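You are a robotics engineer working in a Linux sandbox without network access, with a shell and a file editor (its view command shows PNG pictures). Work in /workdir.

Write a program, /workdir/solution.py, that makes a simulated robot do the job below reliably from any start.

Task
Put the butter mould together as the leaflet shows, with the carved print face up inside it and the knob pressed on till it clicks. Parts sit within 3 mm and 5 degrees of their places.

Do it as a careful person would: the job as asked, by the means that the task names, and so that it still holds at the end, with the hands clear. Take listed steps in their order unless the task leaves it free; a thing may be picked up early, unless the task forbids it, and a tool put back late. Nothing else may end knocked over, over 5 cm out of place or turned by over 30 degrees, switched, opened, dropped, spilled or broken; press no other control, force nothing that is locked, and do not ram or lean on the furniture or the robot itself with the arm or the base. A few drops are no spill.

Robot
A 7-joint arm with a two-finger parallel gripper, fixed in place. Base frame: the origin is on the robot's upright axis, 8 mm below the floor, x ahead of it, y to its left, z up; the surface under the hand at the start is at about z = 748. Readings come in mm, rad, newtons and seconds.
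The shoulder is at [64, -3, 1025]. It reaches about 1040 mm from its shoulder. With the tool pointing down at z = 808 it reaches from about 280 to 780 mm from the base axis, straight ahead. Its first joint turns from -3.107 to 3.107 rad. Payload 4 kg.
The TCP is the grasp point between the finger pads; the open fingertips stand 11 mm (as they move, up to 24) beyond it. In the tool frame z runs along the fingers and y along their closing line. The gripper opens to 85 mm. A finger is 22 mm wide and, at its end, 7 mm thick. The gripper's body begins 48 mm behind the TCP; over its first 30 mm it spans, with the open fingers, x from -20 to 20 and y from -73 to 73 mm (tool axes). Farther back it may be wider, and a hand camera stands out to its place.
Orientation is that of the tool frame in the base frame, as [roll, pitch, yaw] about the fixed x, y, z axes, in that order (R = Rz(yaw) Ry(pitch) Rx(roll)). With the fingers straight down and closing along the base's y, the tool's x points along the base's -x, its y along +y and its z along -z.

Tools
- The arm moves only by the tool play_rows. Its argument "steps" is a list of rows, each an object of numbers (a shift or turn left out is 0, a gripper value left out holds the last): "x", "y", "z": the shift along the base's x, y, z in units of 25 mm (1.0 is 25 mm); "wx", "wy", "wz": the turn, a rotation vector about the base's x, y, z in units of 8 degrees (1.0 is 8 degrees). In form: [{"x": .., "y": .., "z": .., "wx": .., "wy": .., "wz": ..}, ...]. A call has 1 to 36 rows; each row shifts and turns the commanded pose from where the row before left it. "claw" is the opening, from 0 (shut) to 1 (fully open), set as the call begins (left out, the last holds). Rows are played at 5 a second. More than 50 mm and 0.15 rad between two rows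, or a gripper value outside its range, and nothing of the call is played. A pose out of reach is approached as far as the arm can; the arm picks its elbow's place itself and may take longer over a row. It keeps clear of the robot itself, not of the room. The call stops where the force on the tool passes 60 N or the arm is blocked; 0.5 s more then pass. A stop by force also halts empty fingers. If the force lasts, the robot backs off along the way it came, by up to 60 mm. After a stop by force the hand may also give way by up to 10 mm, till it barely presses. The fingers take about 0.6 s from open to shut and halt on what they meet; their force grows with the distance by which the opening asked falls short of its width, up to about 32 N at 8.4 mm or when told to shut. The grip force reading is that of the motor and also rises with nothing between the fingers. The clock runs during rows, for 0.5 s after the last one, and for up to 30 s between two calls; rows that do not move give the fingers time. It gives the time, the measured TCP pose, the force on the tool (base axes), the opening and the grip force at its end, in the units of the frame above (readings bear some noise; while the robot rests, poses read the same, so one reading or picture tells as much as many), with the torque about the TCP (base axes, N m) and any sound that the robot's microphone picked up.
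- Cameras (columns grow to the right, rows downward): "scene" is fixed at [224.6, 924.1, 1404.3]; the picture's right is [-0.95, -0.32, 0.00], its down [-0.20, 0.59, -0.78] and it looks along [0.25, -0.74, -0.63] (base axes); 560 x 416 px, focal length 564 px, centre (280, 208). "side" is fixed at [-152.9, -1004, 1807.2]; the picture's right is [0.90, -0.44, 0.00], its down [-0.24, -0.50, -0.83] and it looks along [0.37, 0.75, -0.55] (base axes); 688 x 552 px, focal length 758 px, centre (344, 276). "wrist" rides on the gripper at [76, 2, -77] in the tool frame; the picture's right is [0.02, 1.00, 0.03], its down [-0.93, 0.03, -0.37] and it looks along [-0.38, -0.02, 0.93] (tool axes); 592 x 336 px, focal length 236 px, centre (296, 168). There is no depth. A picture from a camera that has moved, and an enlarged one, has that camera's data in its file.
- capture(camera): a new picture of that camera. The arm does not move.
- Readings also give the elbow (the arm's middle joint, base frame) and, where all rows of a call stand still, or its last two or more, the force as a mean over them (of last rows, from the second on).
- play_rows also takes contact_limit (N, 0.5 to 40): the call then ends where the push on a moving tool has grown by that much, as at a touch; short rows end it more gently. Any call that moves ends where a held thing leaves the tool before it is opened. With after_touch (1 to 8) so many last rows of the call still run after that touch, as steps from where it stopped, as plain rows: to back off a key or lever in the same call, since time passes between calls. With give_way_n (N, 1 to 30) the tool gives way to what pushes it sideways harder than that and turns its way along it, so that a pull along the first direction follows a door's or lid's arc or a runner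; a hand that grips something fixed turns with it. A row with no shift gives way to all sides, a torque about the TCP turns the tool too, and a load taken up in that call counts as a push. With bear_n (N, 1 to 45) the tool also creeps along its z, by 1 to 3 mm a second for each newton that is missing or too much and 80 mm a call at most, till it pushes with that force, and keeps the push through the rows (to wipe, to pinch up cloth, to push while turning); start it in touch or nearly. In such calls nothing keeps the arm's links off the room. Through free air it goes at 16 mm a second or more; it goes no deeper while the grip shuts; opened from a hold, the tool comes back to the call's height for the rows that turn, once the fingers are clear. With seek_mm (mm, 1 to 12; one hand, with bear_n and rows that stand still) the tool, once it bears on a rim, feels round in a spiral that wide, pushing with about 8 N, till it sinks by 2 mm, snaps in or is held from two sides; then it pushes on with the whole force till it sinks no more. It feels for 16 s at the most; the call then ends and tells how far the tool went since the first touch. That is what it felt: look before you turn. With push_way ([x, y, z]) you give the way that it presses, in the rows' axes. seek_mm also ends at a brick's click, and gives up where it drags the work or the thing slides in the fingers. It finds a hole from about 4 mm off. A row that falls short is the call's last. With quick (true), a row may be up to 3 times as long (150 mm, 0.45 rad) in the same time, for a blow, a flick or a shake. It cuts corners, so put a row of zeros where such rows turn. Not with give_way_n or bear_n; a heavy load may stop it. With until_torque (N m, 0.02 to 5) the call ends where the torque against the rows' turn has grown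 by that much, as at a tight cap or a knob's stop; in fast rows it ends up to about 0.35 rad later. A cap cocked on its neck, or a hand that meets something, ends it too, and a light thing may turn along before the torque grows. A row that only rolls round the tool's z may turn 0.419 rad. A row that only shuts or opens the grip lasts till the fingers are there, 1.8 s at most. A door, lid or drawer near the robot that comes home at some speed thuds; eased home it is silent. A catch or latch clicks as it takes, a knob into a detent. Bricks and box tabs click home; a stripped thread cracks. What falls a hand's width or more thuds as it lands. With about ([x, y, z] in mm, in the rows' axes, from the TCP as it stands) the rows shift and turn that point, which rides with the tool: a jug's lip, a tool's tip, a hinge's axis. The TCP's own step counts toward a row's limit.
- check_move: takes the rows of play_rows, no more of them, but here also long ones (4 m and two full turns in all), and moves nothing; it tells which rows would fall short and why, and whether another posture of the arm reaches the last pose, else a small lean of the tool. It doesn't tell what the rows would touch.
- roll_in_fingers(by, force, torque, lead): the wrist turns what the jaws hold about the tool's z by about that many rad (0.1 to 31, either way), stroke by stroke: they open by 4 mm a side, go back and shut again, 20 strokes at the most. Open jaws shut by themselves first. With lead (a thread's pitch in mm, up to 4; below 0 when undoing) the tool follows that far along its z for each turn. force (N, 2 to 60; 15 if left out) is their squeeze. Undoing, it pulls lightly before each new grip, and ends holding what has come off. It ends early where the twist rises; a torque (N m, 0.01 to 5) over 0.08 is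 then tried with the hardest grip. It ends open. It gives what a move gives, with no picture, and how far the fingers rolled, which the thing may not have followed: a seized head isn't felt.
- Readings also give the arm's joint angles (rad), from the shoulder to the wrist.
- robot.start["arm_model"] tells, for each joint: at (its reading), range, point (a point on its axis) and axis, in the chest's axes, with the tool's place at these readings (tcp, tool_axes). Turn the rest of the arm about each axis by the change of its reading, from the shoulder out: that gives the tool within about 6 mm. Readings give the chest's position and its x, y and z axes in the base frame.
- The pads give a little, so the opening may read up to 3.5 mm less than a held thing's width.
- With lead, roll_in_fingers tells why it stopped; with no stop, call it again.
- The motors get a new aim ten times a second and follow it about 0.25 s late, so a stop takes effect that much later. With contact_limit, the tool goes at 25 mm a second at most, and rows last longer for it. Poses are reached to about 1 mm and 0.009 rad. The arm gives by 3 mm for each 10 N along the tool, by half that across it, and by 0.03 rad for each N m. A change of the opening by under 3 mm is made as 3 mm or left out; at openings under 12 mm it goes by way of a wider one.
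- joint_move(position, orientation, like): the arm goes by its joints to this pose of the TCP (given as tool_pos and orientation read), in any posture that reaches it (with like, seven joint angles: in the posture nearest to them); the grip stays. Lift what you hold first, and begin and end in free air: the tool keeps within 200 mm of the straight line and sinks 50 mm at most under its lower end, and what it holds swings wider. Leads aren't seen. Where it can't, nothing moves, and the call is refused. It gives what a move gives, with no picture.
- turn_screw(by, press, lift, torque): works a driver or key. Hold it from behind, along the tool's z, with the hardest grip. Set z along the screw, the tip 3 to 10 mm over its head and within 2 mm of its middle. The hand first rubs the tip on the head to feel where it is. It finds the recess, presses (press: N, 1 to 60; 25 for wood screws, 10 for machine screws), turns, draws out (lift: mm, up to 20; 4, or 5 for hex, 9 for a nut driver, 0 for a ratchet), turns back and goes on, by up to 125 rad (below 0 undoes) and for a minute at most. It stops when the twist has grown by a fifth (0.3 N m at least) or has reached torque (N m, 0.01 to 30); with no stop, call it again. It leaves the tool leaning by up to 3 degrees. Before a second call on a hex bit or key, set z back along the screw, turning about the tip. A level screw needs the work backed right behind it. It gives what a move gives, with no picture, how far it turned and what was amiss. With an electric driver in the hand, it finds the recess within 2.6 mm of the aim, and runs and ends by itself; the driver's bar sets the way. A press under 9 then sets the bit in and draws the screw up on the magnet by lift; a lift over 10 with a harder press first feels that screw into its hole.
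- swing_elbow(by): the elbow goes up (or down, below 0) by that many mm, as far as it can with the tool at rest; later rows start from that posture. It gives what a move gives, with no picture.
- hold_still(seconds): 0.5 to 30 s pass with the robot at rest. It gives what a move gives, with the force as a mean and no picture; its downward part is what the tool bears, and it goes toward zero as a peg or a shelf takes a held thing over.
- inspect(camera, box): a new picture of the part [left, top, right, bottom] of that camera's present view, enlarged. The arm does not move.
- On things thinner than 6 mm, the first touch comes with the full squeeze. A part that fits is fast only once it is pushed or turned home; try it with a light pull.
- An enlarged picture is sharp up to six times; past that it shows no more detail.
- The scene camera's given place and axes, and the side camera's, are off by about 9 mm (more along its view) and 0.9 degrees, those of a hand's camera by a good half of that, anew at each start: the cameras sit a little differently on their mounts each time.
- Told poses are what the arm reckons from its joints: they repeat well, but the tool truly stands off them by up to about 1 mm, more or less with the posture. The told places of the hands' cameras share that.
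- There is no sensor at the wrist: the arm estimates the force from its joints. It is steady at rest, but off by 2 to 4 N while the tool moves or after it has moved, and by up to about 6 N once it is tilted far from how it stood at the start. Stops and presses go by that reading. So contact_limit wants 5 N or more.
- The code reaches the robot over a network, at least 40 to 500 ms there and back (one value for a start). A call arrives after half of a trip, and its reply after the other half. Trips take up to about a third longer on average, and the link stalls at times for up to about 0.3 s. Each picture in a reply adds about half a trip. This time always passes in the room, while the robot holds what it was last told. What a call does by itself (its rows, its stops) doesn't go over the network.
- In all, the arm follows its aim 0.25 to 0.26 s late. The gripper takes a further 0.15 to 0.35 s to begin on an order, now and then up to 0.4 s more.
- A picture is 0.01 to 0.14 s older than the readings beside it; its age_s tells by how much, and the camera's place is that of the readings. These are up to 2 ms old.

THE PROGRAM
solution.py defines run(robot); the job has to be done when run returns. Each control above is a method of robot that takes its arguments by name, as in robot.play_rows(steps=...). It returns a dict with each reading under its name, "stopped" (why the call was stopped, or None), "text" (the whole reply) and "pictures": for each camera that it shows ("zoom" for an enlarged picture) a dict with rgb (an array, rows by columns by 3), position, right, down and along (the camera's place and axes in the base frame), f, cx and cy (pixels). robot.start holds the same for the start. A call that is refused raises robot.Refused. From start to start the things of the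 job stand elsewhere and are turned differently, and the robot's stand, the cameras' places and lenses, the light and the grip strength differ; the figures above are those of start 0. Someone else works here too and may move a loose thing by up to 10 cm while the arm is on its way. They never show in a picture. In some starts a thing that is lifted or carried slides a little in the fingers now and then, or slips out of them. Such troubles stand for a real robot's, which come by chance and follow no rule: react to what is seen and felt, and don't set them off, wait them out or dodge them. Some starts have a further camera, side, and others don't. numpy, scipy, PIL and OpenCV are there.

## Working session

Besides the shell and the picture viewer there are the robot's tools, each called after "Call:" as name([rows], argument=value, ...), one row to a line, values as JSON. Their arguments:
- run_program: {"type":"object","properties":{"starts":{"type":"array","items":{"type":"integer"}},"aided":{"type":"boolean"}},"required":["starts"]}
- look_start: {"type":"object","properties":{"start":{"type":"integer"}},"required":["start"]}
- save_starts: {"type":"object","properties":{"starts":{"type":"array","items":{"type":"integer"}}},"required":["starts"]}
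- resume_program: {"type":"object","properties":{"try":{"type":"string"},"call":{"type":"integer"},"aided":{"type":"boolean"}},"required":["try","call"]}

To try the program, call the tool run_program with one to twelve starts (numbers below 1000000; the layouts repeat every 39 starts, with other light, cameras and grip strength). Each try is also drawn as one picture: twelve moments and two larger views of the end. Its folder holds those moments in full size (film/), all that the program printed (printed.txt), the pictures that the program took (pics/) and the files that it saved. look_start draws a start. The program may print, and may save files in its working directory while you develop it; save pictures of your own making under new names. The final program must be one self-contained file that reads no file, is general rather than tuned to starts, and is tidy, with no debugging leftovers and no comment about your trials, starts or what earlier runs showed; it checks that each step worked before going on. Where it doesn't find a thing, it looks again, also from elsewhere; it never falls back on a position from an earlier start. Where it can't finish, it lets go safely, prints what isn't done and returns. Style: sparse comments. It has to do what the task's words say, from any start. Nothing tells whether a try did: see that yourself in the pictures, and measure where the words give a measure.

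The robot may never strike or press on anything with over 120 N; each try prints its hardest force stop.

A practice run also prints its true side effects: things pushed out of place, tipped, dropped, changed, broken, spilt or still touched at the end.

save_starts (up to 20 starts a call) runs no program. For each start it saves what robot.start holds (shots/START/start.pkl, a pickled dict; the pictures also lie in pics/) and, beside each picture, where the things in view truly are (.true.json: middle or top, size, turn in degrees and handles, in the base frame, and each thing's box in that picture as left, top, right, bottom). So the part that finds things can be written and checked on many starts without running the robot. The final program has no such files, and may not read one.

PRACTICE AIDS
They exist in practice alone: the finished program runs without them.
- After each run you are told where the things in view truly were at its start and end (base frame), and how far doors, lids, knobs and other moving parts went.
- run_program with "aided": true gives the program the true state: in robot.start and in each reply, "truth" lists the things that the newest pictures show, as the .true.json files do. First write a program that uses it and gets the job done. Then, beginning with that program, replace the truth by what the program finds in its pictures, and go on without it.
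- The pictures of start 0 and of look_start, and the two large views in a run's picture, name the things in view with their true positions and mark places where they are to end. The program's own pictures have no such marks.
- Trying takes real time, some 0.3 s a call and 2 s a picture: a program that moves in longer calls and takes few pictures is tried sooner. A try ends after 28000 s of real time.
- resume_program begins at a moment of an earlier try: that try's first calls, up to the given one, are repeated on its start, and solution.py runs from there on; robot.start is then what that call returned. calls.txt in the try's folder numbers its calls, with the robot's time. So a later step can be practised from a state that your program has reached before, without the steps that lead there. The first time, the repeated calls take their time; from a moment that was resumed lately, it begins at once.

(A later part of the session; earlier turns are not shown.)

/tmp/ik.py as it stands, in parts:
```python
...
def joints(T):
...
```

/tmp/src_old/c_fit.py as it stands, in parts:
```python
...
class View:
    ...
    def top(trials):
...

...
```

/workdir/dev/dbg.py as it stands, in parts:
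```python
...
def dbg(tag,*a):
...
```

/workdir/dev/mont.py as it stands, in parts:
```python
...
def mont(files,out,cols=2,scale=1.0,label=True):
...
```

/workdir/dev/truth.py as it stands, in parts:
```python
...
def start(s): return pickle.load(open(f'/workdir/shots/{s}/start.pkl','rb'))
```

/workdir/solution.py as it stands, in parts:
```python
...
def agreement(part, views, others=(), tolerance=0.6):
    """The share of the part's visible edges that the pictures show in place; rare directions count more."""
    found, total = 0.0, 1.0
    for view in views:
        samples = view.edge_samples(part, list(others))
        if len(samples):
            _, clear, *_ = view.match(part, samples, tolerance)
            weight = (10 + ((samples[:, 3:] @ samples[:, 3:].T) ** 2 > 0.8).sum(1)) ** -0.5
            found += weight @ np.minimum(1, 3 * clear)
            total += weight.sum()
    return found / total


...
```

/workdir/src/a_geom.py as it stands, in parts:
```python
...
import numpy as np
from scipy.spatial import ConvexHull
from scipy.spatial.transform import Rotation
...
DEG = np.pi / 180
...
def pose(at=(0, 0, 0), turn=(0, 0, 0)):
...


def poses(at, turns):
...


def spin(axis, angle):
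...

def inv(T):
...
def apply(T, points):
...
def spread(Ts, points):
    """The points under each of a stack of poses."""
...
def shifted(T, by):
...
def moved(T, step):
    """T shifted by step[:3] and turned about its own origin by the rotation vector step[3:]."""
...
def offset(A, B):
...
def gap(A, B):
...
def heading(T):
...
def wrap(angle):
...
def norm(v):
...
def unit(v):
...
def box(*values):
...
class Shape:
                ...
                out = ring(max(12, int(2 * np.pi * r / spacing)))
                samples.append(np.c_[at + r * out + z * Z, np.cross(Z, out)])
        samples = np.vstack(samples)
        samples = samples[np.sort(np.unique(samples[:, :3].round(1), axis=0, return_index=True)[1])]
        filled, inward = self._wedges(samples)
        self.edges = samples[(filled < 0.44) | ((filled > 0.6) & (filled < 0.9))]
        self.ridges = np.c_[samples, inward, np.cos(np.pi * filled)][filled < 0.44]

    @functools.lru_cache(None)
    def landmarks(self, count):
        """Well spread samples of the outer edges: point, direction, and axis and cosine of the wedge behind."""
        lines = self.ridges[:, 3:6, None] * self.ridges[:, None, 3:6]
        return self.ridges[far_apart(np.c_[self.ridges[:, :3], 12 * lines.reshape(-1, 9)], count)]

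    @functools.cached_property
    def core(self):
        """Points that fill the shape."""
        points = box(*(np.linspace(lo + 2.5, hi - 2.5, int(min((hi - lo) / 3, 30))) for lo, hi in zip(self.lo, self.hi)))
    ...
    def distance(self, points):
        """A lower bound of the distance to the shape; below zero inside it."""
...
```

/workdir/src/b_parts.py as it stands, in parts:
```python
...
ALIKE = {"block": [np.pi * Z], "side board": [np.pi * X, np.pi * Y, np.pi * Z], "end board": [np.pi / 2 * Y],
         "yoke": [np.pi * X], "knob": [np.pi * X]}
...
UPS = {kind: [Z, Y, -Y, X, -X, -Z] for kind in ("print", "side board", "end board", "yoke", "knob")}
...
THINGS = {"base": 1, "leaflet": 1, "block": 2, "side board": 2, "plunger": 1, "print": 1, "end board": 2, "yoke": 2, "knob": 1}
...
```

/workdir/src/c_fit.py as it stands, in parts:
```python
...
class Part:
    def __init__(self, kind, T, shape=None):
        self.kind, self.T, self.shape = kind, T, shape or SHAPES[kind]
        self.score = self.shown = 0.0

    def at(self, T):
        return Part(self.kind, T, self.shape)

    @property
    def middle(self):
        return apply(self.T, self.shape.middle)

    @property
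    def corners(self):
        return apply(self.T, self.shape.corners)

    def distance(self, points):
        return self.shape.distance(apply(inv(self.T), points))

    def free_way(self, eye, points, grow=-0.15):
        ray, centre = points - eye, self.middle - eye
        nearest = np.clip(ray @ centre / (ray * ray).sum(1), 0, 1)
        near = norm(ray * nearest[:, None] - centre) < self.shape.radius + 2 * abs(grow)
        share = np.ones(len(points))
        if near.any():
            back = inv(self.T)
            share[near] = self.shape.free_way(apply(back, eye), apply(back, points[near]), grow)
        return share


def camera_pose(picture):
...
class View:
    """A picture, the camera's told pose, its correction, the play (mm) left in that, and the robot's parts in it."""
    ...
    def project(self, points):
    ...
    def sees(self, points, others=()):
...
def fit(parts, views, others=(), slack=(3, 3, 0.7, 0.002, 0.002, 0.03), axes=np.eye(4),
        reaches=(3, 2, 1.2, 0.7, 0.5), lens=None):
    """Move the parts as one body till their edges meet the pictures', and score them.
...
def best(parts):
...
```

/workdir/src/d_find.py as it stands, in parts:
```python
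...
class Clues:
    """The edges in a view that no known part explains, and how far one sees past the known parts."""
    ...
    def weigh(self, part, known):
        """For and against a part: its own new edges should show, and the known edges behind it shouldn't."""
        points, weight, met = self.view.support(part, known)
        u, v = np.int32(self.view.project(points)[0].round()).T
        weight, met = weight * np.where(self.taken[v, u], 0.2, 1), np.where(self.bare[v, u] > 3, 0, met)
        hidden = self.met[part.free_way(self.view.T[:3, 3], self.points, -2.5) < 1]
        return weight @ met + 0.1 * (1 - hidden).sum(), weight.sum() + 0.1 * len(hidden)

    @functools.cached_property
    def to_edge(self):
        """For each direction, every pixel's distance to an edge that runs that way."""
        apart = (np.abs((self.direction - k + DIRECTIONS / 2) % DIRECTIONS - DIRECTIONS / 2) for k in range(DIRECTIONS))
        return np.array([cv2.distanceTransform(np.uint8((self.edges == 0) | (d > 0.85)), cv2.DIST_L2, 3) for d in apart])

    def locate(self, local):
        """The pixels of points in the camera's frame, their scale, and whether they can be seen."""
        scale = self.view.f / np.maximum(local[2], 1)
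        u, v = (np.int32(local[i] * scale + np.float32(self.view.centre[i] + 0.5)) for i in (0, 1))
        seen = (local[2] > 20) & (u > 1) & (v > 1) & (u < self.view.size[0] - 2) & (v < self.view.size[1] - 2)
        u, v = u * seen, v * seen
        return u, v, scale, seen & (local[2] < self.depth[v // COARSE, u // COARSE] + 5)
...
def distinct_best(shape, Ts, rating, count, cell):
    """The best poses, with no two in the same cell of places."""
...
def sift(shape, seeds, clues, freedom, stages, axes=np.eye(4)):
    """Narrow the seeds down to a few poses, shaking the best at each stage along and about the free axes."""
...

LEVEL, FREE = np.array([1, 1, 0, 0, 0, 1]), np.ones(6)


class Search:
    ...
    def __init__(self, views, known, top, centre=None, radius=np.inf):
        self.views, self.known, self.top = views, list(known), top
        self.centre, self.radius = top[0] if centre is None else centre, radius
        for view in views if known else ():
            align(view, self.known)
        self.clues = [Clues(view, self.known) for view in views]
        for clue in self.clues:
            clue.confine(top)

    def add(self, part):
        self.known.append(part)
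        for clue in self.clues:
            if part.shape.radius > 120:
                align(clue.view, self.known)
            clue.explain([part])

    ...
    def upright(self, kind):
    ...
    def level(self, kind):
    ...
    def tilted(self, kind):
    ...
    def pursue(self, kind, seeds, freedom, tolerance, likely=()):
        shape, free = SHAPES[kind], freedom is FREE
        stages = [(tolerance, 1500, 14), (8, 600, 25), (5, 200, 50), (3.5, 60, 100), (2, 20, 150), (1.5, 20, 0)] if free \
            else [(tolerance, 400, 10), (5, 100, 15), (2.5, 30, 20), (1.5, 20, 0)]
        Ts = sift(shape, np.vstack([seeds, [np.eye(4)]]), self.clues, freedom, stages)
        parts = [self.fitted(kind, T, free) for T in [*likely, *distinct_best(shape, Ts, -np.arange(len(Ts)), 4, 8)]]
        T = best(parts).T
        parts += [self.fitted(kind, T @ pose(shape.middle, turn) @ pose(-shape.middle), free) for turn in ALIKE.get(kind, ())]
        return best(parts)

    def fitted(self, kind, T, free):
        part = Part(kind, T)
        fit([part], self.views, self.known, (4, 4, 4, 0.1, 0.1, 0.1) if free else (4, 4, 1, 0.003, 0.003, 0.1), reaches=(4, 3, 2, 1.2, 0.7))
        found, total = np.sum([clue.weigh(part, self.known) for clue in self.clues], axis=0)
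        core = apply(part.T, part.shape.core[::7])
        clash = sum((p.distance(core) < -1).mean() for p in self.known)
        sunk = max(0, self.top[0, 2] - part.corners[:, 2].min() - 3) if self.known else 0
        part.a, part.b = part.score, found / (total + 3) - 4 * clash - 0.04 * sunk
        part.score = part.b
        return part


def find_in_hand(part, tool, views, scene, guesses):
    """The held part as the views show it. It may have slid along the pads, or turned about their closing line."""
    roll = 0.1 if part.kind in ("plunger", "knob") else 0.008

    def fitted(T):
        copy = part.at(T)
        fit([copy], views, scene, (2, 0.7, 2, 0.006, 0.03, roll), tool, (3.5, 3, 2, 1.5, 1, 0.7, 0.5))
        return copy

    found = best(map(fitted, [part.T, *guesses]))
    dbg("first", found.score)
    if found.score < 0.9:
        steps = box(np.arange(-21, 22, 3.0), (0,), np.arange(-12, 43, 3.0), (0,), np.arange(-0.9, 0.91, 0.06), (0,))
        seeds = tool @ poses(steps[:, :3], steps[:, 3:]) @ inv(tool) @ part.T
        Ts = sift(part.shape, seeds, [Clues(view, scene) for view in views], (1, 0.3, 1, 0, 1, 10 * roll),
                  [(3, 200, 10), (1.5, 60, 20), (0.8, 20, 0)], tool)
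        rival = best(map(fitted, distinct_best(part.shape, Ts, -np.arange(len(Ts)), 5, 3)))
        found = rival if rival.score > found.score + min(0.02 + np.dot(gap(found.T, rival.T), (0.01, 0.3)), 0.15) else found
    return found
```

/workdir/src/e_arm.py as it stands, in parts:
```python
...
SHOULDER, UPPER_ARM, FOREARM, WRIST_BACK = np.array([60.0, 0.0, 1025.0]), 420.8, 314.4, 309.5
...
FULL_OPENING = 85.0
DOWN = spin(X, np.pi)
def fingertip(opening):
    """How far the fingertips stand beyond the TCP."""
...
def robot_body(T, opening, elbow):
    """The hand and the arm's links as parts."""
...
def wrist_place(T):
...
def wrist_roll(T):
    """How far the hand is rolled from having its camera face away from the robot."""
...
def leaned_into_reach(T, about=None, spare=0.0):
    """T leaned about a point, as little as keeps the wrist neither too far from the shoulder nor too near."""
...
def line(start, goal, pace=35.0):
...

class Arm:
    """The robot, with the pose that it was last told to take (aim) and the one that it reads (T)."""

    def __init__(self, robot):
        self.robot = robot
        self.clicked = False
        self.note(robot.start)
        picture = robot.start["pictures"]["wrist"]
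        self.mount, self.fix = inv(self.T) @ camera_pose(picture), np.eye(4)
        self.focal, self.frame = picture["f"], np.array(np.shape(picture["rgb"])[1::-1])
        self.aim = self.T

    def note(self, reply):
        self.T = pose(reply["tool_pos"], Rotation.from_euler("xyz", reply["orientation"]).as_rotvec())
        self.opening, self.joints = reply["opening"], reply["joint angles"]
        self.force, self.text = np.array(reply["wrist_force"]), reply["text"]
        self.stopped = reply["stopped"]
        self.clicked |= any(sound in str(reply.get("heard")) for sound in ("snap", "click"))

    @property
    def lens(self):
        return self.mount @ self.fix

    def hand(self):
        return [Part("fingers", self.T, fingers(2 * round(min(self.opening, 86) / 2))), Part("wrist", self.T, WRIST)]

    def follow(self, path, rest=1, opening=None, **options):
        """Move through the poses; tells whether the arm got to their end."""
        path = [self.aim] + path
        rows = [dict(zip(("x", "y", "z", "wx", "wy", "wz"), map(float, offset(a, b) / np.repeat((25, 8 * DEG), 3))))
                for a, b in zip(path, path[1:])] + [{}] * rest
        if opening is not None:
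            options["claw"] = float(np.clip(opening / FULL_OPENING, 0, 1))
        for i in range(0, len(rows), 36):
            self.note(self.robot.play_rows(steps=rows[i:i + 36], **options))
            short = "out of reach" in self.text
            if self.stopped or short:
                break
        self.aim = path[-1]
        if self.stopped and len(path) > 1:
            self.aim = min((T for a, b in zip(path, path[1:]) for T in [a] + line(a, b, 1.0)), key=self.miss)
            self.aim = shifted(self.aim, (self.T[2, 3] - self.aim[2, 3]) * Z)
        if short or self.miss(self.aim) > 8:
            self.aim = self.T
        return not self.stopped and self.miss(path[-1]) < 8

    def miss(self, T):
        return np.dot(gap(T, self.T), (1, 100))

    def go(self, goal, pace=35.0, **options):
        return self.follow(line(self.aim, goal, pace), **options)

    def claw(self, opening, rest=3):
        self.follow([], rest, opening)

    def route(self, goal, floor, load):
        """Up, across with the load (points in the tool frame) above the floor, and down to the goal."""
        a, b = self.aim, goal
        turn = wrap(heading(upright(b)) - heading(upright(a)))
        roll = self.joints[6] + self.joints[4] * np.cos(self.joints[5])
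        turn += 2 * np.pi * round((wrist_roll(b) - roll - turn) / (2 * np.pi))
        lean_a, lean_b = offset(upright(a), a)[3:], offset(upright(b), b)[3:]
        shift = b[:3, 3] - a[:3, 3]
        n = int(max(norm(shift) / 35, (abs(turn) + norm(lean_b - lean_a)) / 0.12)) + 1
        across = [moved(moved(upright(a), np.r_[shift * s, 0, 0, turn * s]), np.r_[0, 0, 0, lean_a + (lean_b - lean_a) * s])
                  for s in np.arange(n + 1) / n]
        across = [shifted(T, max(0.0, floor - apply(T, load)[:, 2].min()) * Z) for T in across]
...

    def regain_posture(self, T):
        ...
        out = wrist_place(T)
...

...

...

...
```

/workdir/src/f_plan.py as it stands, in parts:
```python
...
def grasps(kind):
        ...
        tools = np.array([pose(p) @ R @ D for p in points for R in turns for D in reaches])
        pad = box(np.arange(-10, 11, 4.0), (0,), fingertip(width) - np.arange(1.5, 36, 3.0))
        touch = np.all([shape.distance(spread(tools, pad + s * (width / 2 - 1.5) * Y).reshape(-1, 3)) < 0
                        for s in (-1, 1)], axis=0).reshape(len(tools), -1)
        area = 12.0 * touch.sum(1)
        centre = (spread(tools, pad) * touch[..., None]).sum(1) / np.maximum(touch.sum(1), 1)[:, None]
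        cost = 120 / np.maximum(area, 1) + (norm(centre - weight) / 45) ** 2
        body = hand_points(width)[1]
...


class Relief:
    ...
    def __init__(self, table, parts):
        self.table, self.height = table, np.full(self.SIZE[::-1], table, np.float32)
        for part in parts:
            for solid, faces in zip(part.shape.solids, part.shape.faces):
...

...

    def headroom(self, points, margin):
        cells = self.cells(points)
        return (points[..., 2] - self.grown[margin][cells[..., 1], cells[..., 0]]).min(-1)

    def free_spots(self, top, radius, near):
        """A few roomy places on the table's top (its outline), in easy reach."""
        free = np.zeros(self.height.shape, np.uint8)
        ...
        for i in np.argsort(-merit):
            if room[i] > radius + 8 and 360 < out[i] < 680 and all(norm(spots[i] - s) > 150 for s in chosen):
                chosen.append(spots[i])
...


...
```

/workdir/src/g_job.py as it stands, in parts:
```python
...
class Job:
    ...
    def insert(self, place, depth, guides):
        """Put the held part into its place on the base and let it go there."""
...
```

View /workdir/start0/pics/000_scene.png

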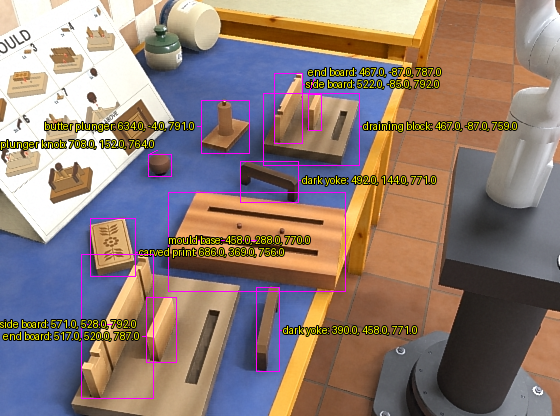

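```bash
cd /workdir && cat dev/load.py dev/truth.py; python3 - <<'E'
import json,glob,numpy as np,collections
S=collections.defaultdict(list)
for s in range(39):
    things={}
    for f in glob.glob(f'shots/{s}/pics/*.true.json')+glob.glob(f'shots/{s}/*.true.json'):
        d=json.load(open(f)); d=d if isinstance(d,list) else d.get('things',d)
        for t in d: things[(t['name'],tuple(t['centre']))]=t
    N={'mould base','carved print','dark yoke','butter plunger','plunger knob','side board','end board'}
    P=np.array([t['centre'][:2] for t in things.values() if t['name'] in N])
    for t in things.values():
        S[t['name']].append((s,*t['centre'],*t['size'],np.linalg.norm(P-t['centre'][:2],axis=1).min()))
for k,v in S.items():
    v=np.array(v); print(k,len(v),'min',v.min(0)[1:].round(),'max',v.max(0)[1:].round())
E
```

```text
import json,glob,sys,os
import numpy as np
from PIL import Image
def pic(path):
    d=json.load(open(path[:-4]+'.json'))
    d={k:(np.array(v) if isinstance(v,list) else v) for k,v in d.items()}
    d['rgb']=np.array(Image.open(path).convert('RGB')); return d
def lib(*names):
    g={}
    files=[f'/workdir/src/{n}' for n in names] if names else sorted(glob.glob('/workdir/src/*.py'))
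    for f in files: exec(compile(open(f).read(),f,'exec'),g)
    return g
import json,pickle,os
def things(s):
    T={}
    for c in ['scene','wrist','side']:
        try:
            for t in json.load(open(f'/workdir/shots/{s}/pics/000_{c}.true.json'))['things']:
                T[(t['name'],tuple(t['centre']))]=t
        except FileNotFoundError: pass
    return [T[k] for k in sorted(T)]
def start(s): return pickle.load(open(f'/workdir/shots/{s}/start.pkl','rb'))
mould base 39 min [418.   4. 752. 260. 156.  44.   0.] max [636. 295. 771. 260. 156.  44.   0.]
carved print 39 min [597.  90. 738. 108.  58.  16.   0.] max [770. 529. 757. 108.  58.  16.   0.]
side board 78 min [ 422. -299.  774.  194.   12.   70.    0.] max [770. 606. 793. 194.  12.  70.   0.]
end board 78 min [ 398. -293.  769.   67.   12.   60.    0.] max [716. 569. 788.  67.  12.  60.   0.]
dark yoke 78 min [ 303. -291.  754.  114.   14.   47.    0.] max [737. 585. 781. 114.  14.  47.   0.]
butter plunger 39 min [ 572. -269.  774.  108.   58.   87.    0.] max [761. 170. 792. 108.  58.  87.   0.]
plunger knob 39 min [ 335. -132.  746.   42.   42.   32.    0.] max [744. 559. 765.  42.  42.  32.   0.]
draining block 41 min [ 398. -293.  741.  224.  160.   22.    0.] max [608. 569. 760. 224. 160.  22.   0.]
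leaflet 4 min [830. -22. 871. 420. 193. 265. 212.] max [875. 361. 880. 420. 193. 265. 285.]
```

```bash
cd /workdir && cat dev/mont.py dev/draw.py && python3 - <<'E'
import sys; sys.path.insert(0,'dev')
from mont import mont
mont([f'shots/{s}/pics/000_scene.png' for s in (1,3,8,13,17,18,21,25,30)],'/tmp/m.png',3,0.85)
E
```

```text
import sys
from PIL import Image, ImageDraw
def mont(files,out,cols=2,scale=1.0,label=True):
    ims=[Image.open(f).convert('RGB') if isinstance(f,str) else Image.fromarray(f) for f in files]
    if scale!=1: ims=[i.resize((int(i.width*scale),int(i.height*scale)),Image.LANCZOS) for i in ims]
    w=max(i.width for i in ims);h=max(i.height for i in ims)
    rows=(len(ims)+cols-1)//cols
    M=Image.new('RGB',(w*cols,h*rows))
    for k,i in enumerate(ims):
        M.paste(i,((k%cols)*w,(k//cols)*h))
        if label and isinstance(files[k],str): ImageDraw.Draw(M).text(((k%cols)*w+2,(k//cols)*h+2),files[k][-34:],fill=(255,255,0))
    M.save(out)
if __name__=='__main__':
    mont(sys.argv[4:],sys.argv[1],int(sys.argv[2]),float(sys.argv[3]))
import numpy as np, cv2
from PIL import Image
def overlay(g,view,parts,others=(),up=2,reach=1.0):
    im=cv2.resize(np.clip(view.image,0,255).astype(np.uint8),None,fx=up,fy=up,interpolation=cv2.INTER_CUBIC)
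    for p in parts:
        s=view.edge_samples(p,[q for q in list(parts)+list(others) if q is not p])
        if not len(s): continue
        miss,clear,scale,*_=view.match(p,s,reach)
        uv=view.project(g['apply'](p.T,s[:,:3]))[0]
        for (u,v),m,c,sc in zip(uv,miss,clear,scale):
            col=(0,255,0) if c>0.2 and abs(m)<max(0.8,0.4*sc) else (255,255,0) if c>0.2 else (255,0,0)
            cv2.circle(im,(int(round(((u+.5)*up-.5)*8)),int(round(((v+.5)*up-.5)*8))),7,col,-1,cv2.LINE_AA,3)
    return im
```

View /tmp/m.png

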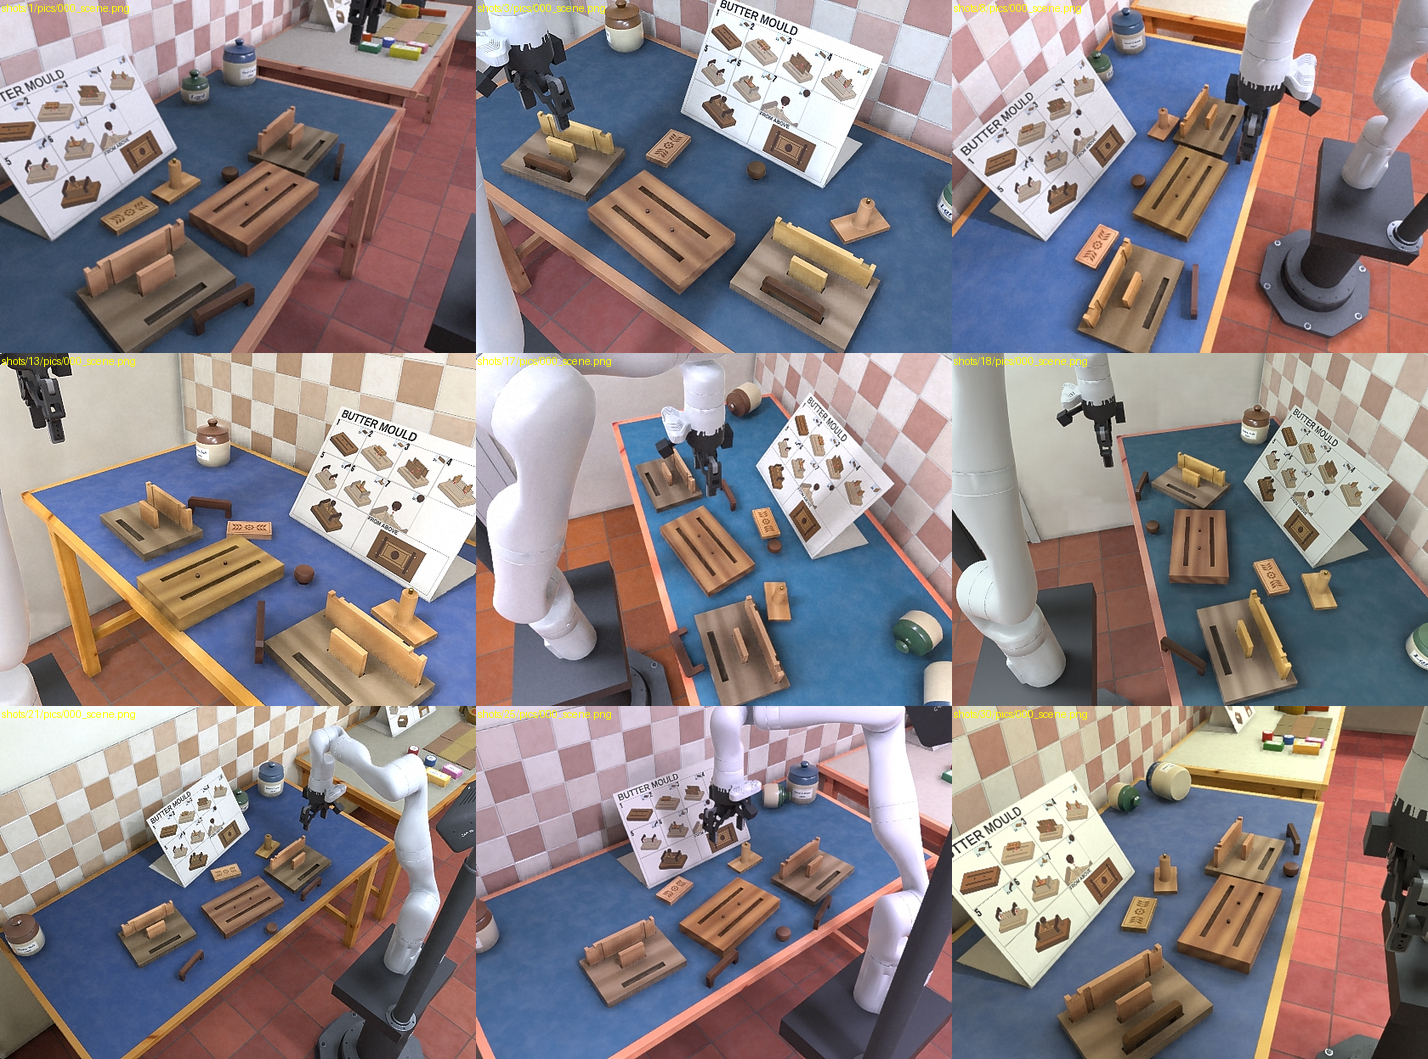

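```bash
cd /workdir && python3 - <<'E'
import pickle,glob,collections
keys=collections.defaultdict(set); stops=collections.Counter(); heard=collections.Counter(); ref=collections.Counter()
for f in glob.glob('runs/01[4-7]*/log.pkl'):
    st,log=pickle.load(open(f,'rb'))
    for n,kw,r in log:
        if isinstance(r,dict):
            keys[n]|={k[:60] for k in r}; stops[str(r['stopped'])[:70]]+=1; heard[(n,str(r.get('heard'))[:40])]+=1
        else: ref[r[:100]]+=1
for n in keys: print(n,sorted(keys[n])[:40])
print(stops.most_common(12)); print(heard.most_common(14)); print(ref)
E
cat dev/plan_test.py
```

```text
joint_move ['chest axes', 'chest position', 'elbow', 'grip_force', 'joint angles', 'opening', 'orientation', 'pictures', 'stopped', 'text', 'time_s', 'tool_pos', 'truth', 'wrist_force', 'wrist_torque']
play_rows ['chest axes', 'chest position', 'elbow', 'grip_force', 'heard', 'joint angles', "joints allow a turn about the tool's z of", 'mean force', 'opening', 'orientation', 'pictures', 'stopped', 'stopped in row 10', 'stopped in row 11', 'stopped in row 18', 'stopped in row 24', 'stopped in row 3', 'stopped in row 4', 'stopped in row 5', 'stopped in row 6', 'stopped in row 7', 'stopped in row 8', 'stopped in row 9', 'text', 'time_s', 'tool_pos', 'truth', 'wrist_force', 'wrist_torque']
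capture ['pictures', 'stopped', 'taken', 'text', 'truth']
swing_elbow ['chest axes', 'chest position', 'elbow', 'grip_force', 'joint angles', 'opening', 'orientation', 'out of reach, approached as far as the arm can', 'pictures', 'stopped', 'text', 'time_s', 'tool_pos', 'truth', 'wrist_force', 'wrist_torque']
inspect ['1.11 times; it has an f, cx and cy of its own', '1.12 times; it has an f, cx and cy of its own', '1.13 times; it has an f, cx and cy of its own', '1.14 times; it has an f, cx and cy of its own', '1.15 times; it has an f, cx and cy of its own', '1.16 times; it has an f, cx and cy of its own', '1.17 times; it has an f, cx and cy of its own', '1.18 times; it has an f, cx and cy of its own', '1.19 times; it has an f, cx and cy of its own', '1.20 times; it has an f, cx and cy of its own', '1.21 times; it has an f, cx and cy of its own', '1.22 times; it has an f, cx and cy of its own', '1.23 times; it has an f, cx and cy of its own', '1.24 times; it has an f, cx and cy of its own', '1.26 times; it has an f, cx and cy of its own', '1.27 times; it has an f, cx and cy of its own', '1.28 times; it has an f, cx and cy of its own', '1.29 times; it has an f, cx and cy of its own', '1.31 times; it has an f, cx and cy of its own', '1.34 times; it has an f, cx and cy of its own', '1.35 times; it has an f, cx and cy of its own', '1.36 times; it has an f, cx and cy of its own', '1.37 times; it has an f, cx and cy of its own', '1.38 times; it has an f, cx and cy of its own', '1.39 times; it has an f, cx and cy of its own', '1.40 times; it has an f, cx and cy of its own', '1.41 times; it has an f, cx and cy of its own', '1.42 times; it has an f, cx and cy of its own', '1.43 times; it has an f, cx and cy of its own', '1.44 times; it has an f, cx and cy of its own', '1.45 times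; it has an f, cx and cy of its own', '1.46 times; it has an f, cx and cy of its own', '1.47 times; it has an f, cx and cy of its own', '1.48 times; it has an f, cx and cy of its own', '1.49 times; it has an f, cx and cy of its own', '1.50 times; it has an f, cx and cy of its own', '1.51 times; it has an f, cx and cy of its own', '1.52 times; it has an f, cx and cy of its own', '1.53 times; it has an f, cx and cy of its own', '1.54 times; it has an f, cx and cy of its own']
[('None', 3424), ('stopped in row 4: the force on the tool changed by as much as was aske', 24), ('stopped in row 3: the force on the tool changed by as much as was aske', 23), ('stopped in row 6: the force on the tool changed by as much as was aske', 14), ('stopped in row 5: the force on the tool changed by as much as was aske', 14), ('stopped in row 18: the force on the tool changed by as much as was ask', 3), ('stopped in row 4: the held thing left the tool; the commanded pose is ', 2), ('stopped in row 9: the force on the tool changed by as much as was aske', 2), ('stopped in row 10: the force on the tool changed by as much as was ask', 2), ('stopped in row 7: the force on the tool changed by as much as was aske', 2), ('stopped in row 3: the held thing left the tool; the commanded pose is ', 2), ('stopped in row 7: the held thing left the tool; the commanded pose is ', 1)]
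[(('play_rows', 'None'), 2313), (('inspect', 'None'), 632), (('capture', 'None'), 434), (('swing_elbow', 'None'), 113), (('joint_move', 'None'), 15), (('play_rows', 'thud'), 5), (('play_rows', 'snap'), 3), (('play_rows', 'thud, thud'), 1)]
Counter()
import sys,time; sys.path.insert(0,'/workdir/dev')
from load import *; from truth import *; g=lib('a_geom.py','b_parts.py','c_fit.py','e_arm.py','f_plan.py'); globals().update(g)
np.set_printoptions(precision=2,suppress=True,linewidth=200)
NAMES={'mould base':'base','carved print':'print','dark yoke':'yoke','butter plunger':'plunger','plunger knob':'knob','draining block':'block','side board':'side board','end board':'end board'}
for k in JAWS:
    t=time.time(); G=grasps(k); print(k,len(G[0]),round(time.time()-t,1),[len(a) for a in hand_points(JAWS[k][0][1])])
for s in map(int,sys.argv[1:]) if sys.argv[1:] else range(39):
    parts=[]
    for t in things(s):
        if t['name'] not in NAMES: continue
        k=NAMES[t['name']]
        T=pose(t['centre'][:2]+t['foot_top_z'][:1],Z*t['yaw']*DEG)
        if t['tilt']>45: T=resting(k,-Y,t['yaw']*DEG,T[:3,3])
        parts.append(Part(k,T))
    base=[p for p in parts if p.kind=='base'][0]; table=base.T[2,3]; out=[]
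    top=box((290,900),(-450,700),(table,)); t0=time.time()
    for kind,places,depth,guides in STEPS:
        places=list(places)
        for p in [p for p in parts if p.kind==kind]:
            relief=Relief(table,[q for q in parts if q is not p]); seats=[base.T@r@S for r in places for S in SAME[kind]]
            plan=Plan(kind,seats,relief); c,Gt,G,w,o=plan.grasp(p); tag=''
            if c>HOP:
                plan=Plan(kind,seats,relief,relief.free_spots(top,p.shape.radius,p.middle)); c,Gt,G,w,o=plan.grasp(p); tag='*'
            i=plan.goal(G,w)[0]; T=p.T@Gt; tag+='t%d'%round(np.degrees(gap(G,Gt)[1])) if gap(G,Gt)[1]>.01 else ''
            out.append('%s%s %.1f L%d'%(kind[:2],tag+('H' if i is None or i>=plan.seats else ''),c,np.degrees(np.arccos(min(1,-T[2,2])))))
            j=i//len(SAME[kind]) if i is not None and i<plan.seats else 0
            p.T=base.T@places.pop(j)
    print(s,' | '.join(out),'%.0fs'%(time.time()-t0))
```

```bash
cd /workdir && python3 - <<'E'
import pickle,glob,collections,numpy as np,sys
sys.path.insert(0,'dev')
from truth import things
n=0
for f in sorted(glob.glob('runs/*/log.pkl')):
    try: st,log=pickle.load(open(f,'rb'))
    except Exception: continue
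    if 'truth' not in st: continue
    n+=1
    known=[(t['name'],np.array(t['centre'])) for t in st['truth']]; gripped=set(); tool=None; rep=set()
    for i,(nm,kw,r) in enumerate(log):
        if not isinstance(r,dict): continue
        if 'tool_pos' in r:
            tool=np.array(r['tool_pos'])
            for a,c in known:
                if np.linalg.norm(c-tool)<50: gripped.add(a)
        for t in r.get('truth',[]):
            d=min([np.linalg.norm(c-t['centre']) for a,c in known if a==t['name']] or [0])
            if d>8 and t['name'] not in gripped and t['name'] not in rep and d<150:
                rep.add(t['name']); print(f,i,t['name'],round(d),t['centre'],tool)
print(n)
E
```

```text
runs/012_start4/log.pkl 193 plunger knob 57 [362.0, 110.0, 757.0] [348.  166.  840.7]
17
```

```bash
cd /workdir && cp -r src /tmp/src_old && mkdir -p old && cp src/g_job.py old/g_job_v1.py && python3 - <<'E'
import re
def sub(path,a,b):
    s=open(path).read(); assert s.count(a)==1,(path,a,s.count(a)); open(path,'w').write(s.replace(a,b))
p='src/e_arm.py'; s=open(p).read()
i=s.index('class Arm:')
s=s[:i]+'''class Arm:
    """The robot, with the pose that it was last told to take (aim) and the one that it reads (T)."""

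    def __init__(self, robot):
        self.robot = robot
        self.clicked = False
        self.note(robot.start)
        self.aim = self.T

    def note(self, reply):
        self.T = pose(reply["tool_pos"], Rotation.from_euler("xyz", reply["orientation"]).as_rotvec())
        self.opening, self.joints, self.elbow = reply["opening"], reply["joint angles"], np.array(reply["elbow"])
        self.stopped, self.text = reply["stopped"], reply["text"]
        self.clicked |= any(sound in str(reply.get("heard")) for sound in ("snap", "click"))

    def follow(self, path, rest=1, opening=None, **options):
        """Move through the poses; tells whether the arm got to their end."""
        path = [self.aim] + path
        rows = [dict(zip(("x", "y", "z", "wx", "wy", "wz"), map(float, offset(a, b) / np.repeat((25, 8 * DEG), 3))))
                for a, b in zip(path, path[1:])] + [{}] * rest
        if opening is not None:
            options["claw"] = float(np.clip(opening / FULL_OPENING, 0, 1))
        for i in range(0, len(rows), 36):
            self.note(self.robot.play_rows(steps=rows[i:i + 36], **options))
            short = "out of reach" in self.text
            if self.stopped or short:
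                break
        self.aim = path[-1]
        if self.stopped and len(path) > 1:
            self.aim = min((T for a, b in zip(path, path[1:]) for T in [a] + line(a, b, 1.0)), key=self.miss)
            self.aim = shifted(self.aim, (self.T[2, 3] - self.aim[2, 3]) * Z)
        if short or self.miss(self.aim) > 8:
            self.aim = self.T
        return not self.stopped and self.miss(path[-1]) < 8

    def miss(self, T):
        return np.dot(gap(T, self.T), (1, 100))

    def go(self, goal, pace=35.0, **options):
        return self.follow(line(self.aim, goal, pace), **options)

    def rise(self, by, pace=15.0, **options):
        self.go(leaned_into_reach(shifted(self.aim, by * Z)), pace, **options)
        self.aim = self.T

    def claw(self, opening, rest=3):
        self.follow([], rest, opening)

    def route(self, goal, lift):
        """Up, across and down to the goal; lift(T) tells by how much a pose is too low."""
        a, b = self.aim, goal
        turn = wrap(heading(upright(b)) - heading(upright(a)))
        roll = self.joints[6] + self.joints[4] * np.cos(self.joints[5])
        turn += 2 * np.pi * round((wrist_roll(b) - roll - turn) / (2 * np.pi))
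        lean_a, lean_b = offset(upright(a), a)[3:], offset(upright(b), b)[3:]
        shift = b[:3, 3] - a[:3, 3]
        n = int(max(norm(shift[:2]) / 30, (abs(turn) + norm(lean_b - lean_a)) / 0.12)) + 1
        across = [moved(moved(upright(a), np.r_[shift * s, 0, 0, turn * s]), np.r_[0, 0, 0, lean_a + (lean_b - lean_a) * s])
                  for s in np.arange(n + 1) / n]
        heights = maximum_filter1d([max(T[2, 3] + lift(T), min(a[2, 3], b[2, 3])) for T in across], 3)
        heights = np.minimum(np.maximum.accumulate(heights), np.maximum.accumulate(heights[::-1])[::-1])
        across = [shifted(T, (z - T[2, 3]) * Z) for T, z in zip(across, heights)]
        path = [leaned_into_reach(T) for T in line(a, across[0]) + across[1:] + line(across[-1], b)[:-1]] + [b]
        return [T for p, q in zip([a] + path, path) if max(gap(p, q)) > 1e-6 for T in line(p, q, 42.0)]

    def regain_posture(self, T):
        """Go to T by the joints, with the elbow up and the shoulder facing the work."""
        out = wrist_place(T)
        like = [np.arctan2(out[1], out[0]), 0.5, 0, 1.4, 0, 1.2, np.clip(wrist_roll(T), -2.9, 2.9)]
        self.note(self.robot.joint_move(position=T[:3, 3].tolist(), like=[float(q) for q in like],
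                                        orientation=Rotation.from_matrix(T[:3, :3]).as_euler("xyz").tolist()))
        self.aim = T if self.miss(T) < 8 else self.T

    def raise_elbow(self):
        if abs(self.joints[2]) > 0.5:
            self.note(self.robot.swing_elbow(by=150))


class Camera:
    """The hand's camera or a fixed one, with the correction (fix) of its told pose."""

    def __init__(self, arm, name):
        picture = arm.robot.start["pictures"][name]
        self.arm, self.name, self.fix = arm, name, np.eye(4)
        self.focal, self.frame = picture["f"], np.array(np.shape(picture["rgb"])[1::-1])
        self.mount = inv(self.carrier) @ camera_pose(picture)

    @property
    def carrier(self):
        return self.arm.T if self.name == "wrist" else np.eye(4)

    def view(self, points=None, margin=10.0, screens=()):
        """A new picture, enlarged round the points if that shows them better."""
        arm, picture = self.arm, None
        if points is not None:
            local = apply(inv(self.carrier @ self.mount @ self.fix), points)
            depth = np.maximum(local[:, 2:], 20)
            uv, pad = self.frame / 2 + self.focal * local[:, :2] / depth, self.focal * margin / depth
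            lo, hi = np.clip((uv - pad).min(0), 0, self.frame), np.clip((uv + pad).max(0), 0, self.frame)
            share = max(((hi - lo) / self.frame).max(), 1 / 6)
            if share < 0.9:
                half = share * self.frame / 2
                centre = np.clip((lo + hi) / 2, half, self.frame - half)
                frame = [int(v) for v in np.round(np.r_[centre - half, centre + half])]
                picture = arm.robot.inspect(camera=self.name, box=frame)["pictures"]["zoom"]
        picture = picture or arm.robot.capture(camera=self.name)["pictures"][self.name]
        body = robot_body(arm.T, arm.opening, arm.elbow)
        if self.name == "wrist":
            return View(picture, self.fix, body[:2] + list(screens))
        return View(picture, self.fix, body + list(screens), 0.7)

    def viewpoint(self, target, distance, yaw, lean=0.0, rise=8 * DEG):
        """A tool pose whose camera has the target a little above the middle of its picture."""
        T = spin(Z, yaw) @ spin(Y, -lean) @ DOWN
        T = shifted(T, target - apply(T @ self.mount, distance * np.array([0, -np.sin(rise), np.cos(rise)])))
        out = (T[:3, 3] - SHOULDER) * (1, 1, 0)
        return leaned_into_reach(shifted(T, unit(out) * max(0, 280 - norm(out))), np.asarray(target, float), 20.0)
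'''
open(p,'w').write(s)
sub('src/a_geom.py','from scipy.spatial import ConvexHull','from scipy.ndimage import maximum_filter1d\nfrom scipy.spatial import ConvexHull')

p='src/d_find.py'; s=open(p).read(); i=s.index('def find_in_hand')
s=s[:i]+'''def face_up(part, views, others):
    """The print's pose, or the one turned over, whichever has the more finely patterned face as its top."""
    def pattern(T):
        points, found = apply(T, box(np.arange(-42, 43, 1.5), np.arange(-12, 13, 1.5), part.shape.hi[2:])), []
        for view in views:
            seen = view.sees(points, others)
            if seen.mean() > 0.5 and unit(view.T[:3, 3] - T[:3, 3]) @ T[:3, 2] > 0.3:
                grey = np.log(view.image.mean(2) + 10)
                u, v = np.int32(view.project(points[seen])[0].round()).T
                found.append(np.median(np.abs(grey - cv2.GaussianBlur(grey, (0, 0), 2.5))[v, u]))
        return np.median(found) if found else CARVED

    return max(part.T, part.turned(np.pi * X), key=pattern)


def refind(part, views, scene, axes, slack, span, guesses=(), enough=0.9):
    """The part as the views show it: probably within the slack of its pose along and about the axes, surely within the span."""
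    def fitted(T):
        copy = part.at(T)
        fit([copy], views, scene, slack, axes, (3.5, 3, 2, 1.5, 1, 0.7, 0.5))
        return copy

    found = best(map(fitted, [part.T, *guesses]))
    if found.score < enough:
        steps = box(*(np.arange(lo, hi + 1e-6, step) for lo, hi, step in zip(*span, np.repeat((3, 0.06), 3))))
        seeds = axes @ poses(steps[:, :3], steps[:, 3:]) @ inv(axes) @ part.T
        Ts = sift(part.shape, seeds, [Clues(view, scene) for view in views], np.minimum(slack / np.repeat((2, 0.03), 3), 1) ** 2,
                  [(3, 200, 10), (1.5, 60, 20), (0.8, 20, 0)], axes)
        rival = best(map(fitted, distinct_best(part.shape, Ts, -np.arange(len(Ts)), 5, 3)))
        if rival.score > found.score + min(0.02 + np.dot(gap(found.T, rival.T), (0.01, 0.3)), 0.15):
            dbg("rival", found.score, rival.score)
            found = rival
    return found
'''
s=s.replace('''        T = best(parts).T
        parts += [self.fitted(kind, T @ pose(shape.middle, turn) @ pose(-shape.middle), free) for turn in ALIKE.get(kind, ())]
        return best(parts)
''','''        return best(parts + [self.fitted(kind, best(parts).turned(turn), free) for turn in ALIKE.get(kind, ())])
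''')
s=s.replace('''        part.a, part.b = part.score, found / (total + 3) - 4 * clash - 0.04 * sunk
        part.score = part.b
''','''        part.score = found / (total + 3) - 4 * clash - 0.04 * sunk
''')
s=s.replace('''LEVEL, FREE = np.array([1, 1, 0, 0, 0, 1]), np.ones(6)
''','''def missing(parts):
    return list((collections.Counter(THINGS) - collections.Counter(p.kind for p in parts)).elements())


LEVEL, FREE = np.array([1, 1, 0, 0, 0, 1]), np.ones(6)
FOUND, CARVED = 0.62, 0.028
''')
s=s.replace('''    def add(self, part):
        self.known.append(part)
''','''    def complete(self, sure):
        """Add what is missing and can be found: first whatever surely stands upright, then the rest, lying anyhow."""
        for kind in missing(self.known):
            part = self.upright(kind)
            dbg("upright", kind, part.middle.round(), part.score)
            if part.score > (sure if kind in UPS else FOUND if kind == "block" else 0.2):
                self.add(part)
        for kind in (kind for kind in missing(self.known) if kind in UPS):
            part = best([self.upright(kind), self.level(kind)])
            dbg("level", kind, part.middle.round(), part.score, part.T[2, :3])
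            if part.score < 0.8:
                rival = self.tilted(kind)
                dbg("tilted", kind, rival.middle.round(), rival.score, rival.T[2, :3])
                part = rival if rival.score > part.score + 0.03 else part
            if part.score > FOUND:
                self.add(part)

    def add(self, part):
        if part.kind == "print":
            part.T = face_up(part, self.views, self.known)
        self.known.append(part)
''')
s=s.replace('''        for view in views if known else ():
''','''        for view in views:
''').replace("part.corners[:, 2].min() - 3) if self.known else 0","part.corners[:, 2].min() - 3)")
open(p,'w').write(s)
sub('src/c_fit.py','''    @property
    def middle(self):''','''    def turned(self, turn):
        """The pose after a turn about the part's own middle and axes."""
        return self.T @ pose(self.shape.middle, turn) @ pose(-self.shape.middle)

    @property
    def middle(self):''')
sub('src/f_plan.py','''        pad = box(np.arange(-10, 11, 4.0), (0,), fingertip(width) - np.arange(1.5, 36, 3.0))
        touch = np.all([shape.distance(spread(tools, pad + s * (width / 2 - 1.5) * Y).reshape(-1, 3)) < 0
                        for s in (-1, 1)], axis=0).reshape(len(tools), -1)
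        area = 12.0 * touch.sum(1)
        centre = (spread(tools, pad) * touch[..., None]).sum(1) / np.maximum(touch.sum(1), 1)[:, None]
''','''        area, centre = contact(shape, tools, width)
''')
sub('src/f_plan.py','''@functools.lru_cache(None)
def grasps(kind):''','''def contact(shape, tools, width, give=1.5):
    """The area over which both pads touch the shape at each tool pose, and its centre."""
    pad = box(np.arange(-10, 11, 4.0), (0,), fingertip(width) - np.arange(1.5, 36, 3.0))
    touch = np.all([shape.distance(spread(tools, pad + s * (width / 2 - give) * Y).reshape(-1, 3)) < 0
                    for s in (-1, 1)], axis=0).reshape(len(tools), -1)
    return 12.0 * touch.sum(1), (spread(tools, pad) * touch[..., None]).sum(1) / np.maximum(touch.sum(1), 1)[:, None]


@functools.lru_cache(None)
def grasps(kind):''')
sub('src/f_plan.py','''    @functools.cached_property
    def grown(self):
        return {r: cv2.dilate(self.height, cv2.getStructuringElement(cv2.MORPH_ELLIPSE, (2 * r + 1,) * 2)) for r in (2, 9)}

''','')
sub('src/f_plan.py','''        self.table, self.height = table, np.full(self.SIZE[::-1], table, np.float32)
''','''        self.table, self.height, self.grown = table, np.full(self.SIZE[::-1], table, np.float32), {}
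''')
sub('src/f_plan.py','''    def headroom(self, points, margin):
''','''    def headroom(self, points, margin):
        """How far the points stay above everything within the margin of them."""
        if margin not in self.grown:
            form = cv2.MORPH_ELLIPSE if margin < 10 else cv2.MORPH_RECT
            self.grown[margin] = cv2.dilate(self.height, cv2.getStructuringElement(form, (2 * margin + 1,) * 2))
''')
sub('src/f_plan.py','360 < out[i] < 680','360 < out[i] < 650')
E
grep -rn "log" /tmp/t*.py | grep -i "np.log" | head
```

```text
/tmp/t10.py:7:    grey=np.log(view.colours(view.project(pts)[0]).mean(1)+20).reshape(57,-1)
```

```bash
cat /tmp/t10.py
```

```text
import sys; sys.path.insert(0,'/workdir/dev')
from data import *
def tex(view,T,z,part,others):
    pts=apply(T,box(np.arange(-42,43,1.5),np.arange(-12,13,1.5),(z,))); seen=view.sees(pts,others)
    cos=unit(view.T[:3,3]-pts.mean(0))@T[:3,2]
    if seen.mean()<.5 or abs(cos)<.3: return None
    grey=np.log(view.colours(view.project(pts)[0]).mean(1)+20).reshape(57,-1)
    return np.median(np.abs(grey-cv2.GaussianBlur(grey,(0,0),2.5)).ravel()[seen])
for s in (39,42,45,49,51,56,60,75):
    r=Run('017_start%d'%s); found,top,fix=pickle.load(open(r.dir+'/found.pkl','rb')); parts=[Part(*f) for f in found]; p=[p for p in parts if p.kind=='print'][0]
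    a=[];b=[]
    for n in r.wrist[:13]:
        v=r.view(n,fix); a.append(tex(v,p.T,16,p,parts)); b.append(tex(v,parts[0].T@pose((0,60,0)),36,p,parts)); b.append(tex(v,parts[0].T,36,p,parts))
    print(s,[round(1000*x) for x in a if x],[round(1000*x) for x in b if x])
```

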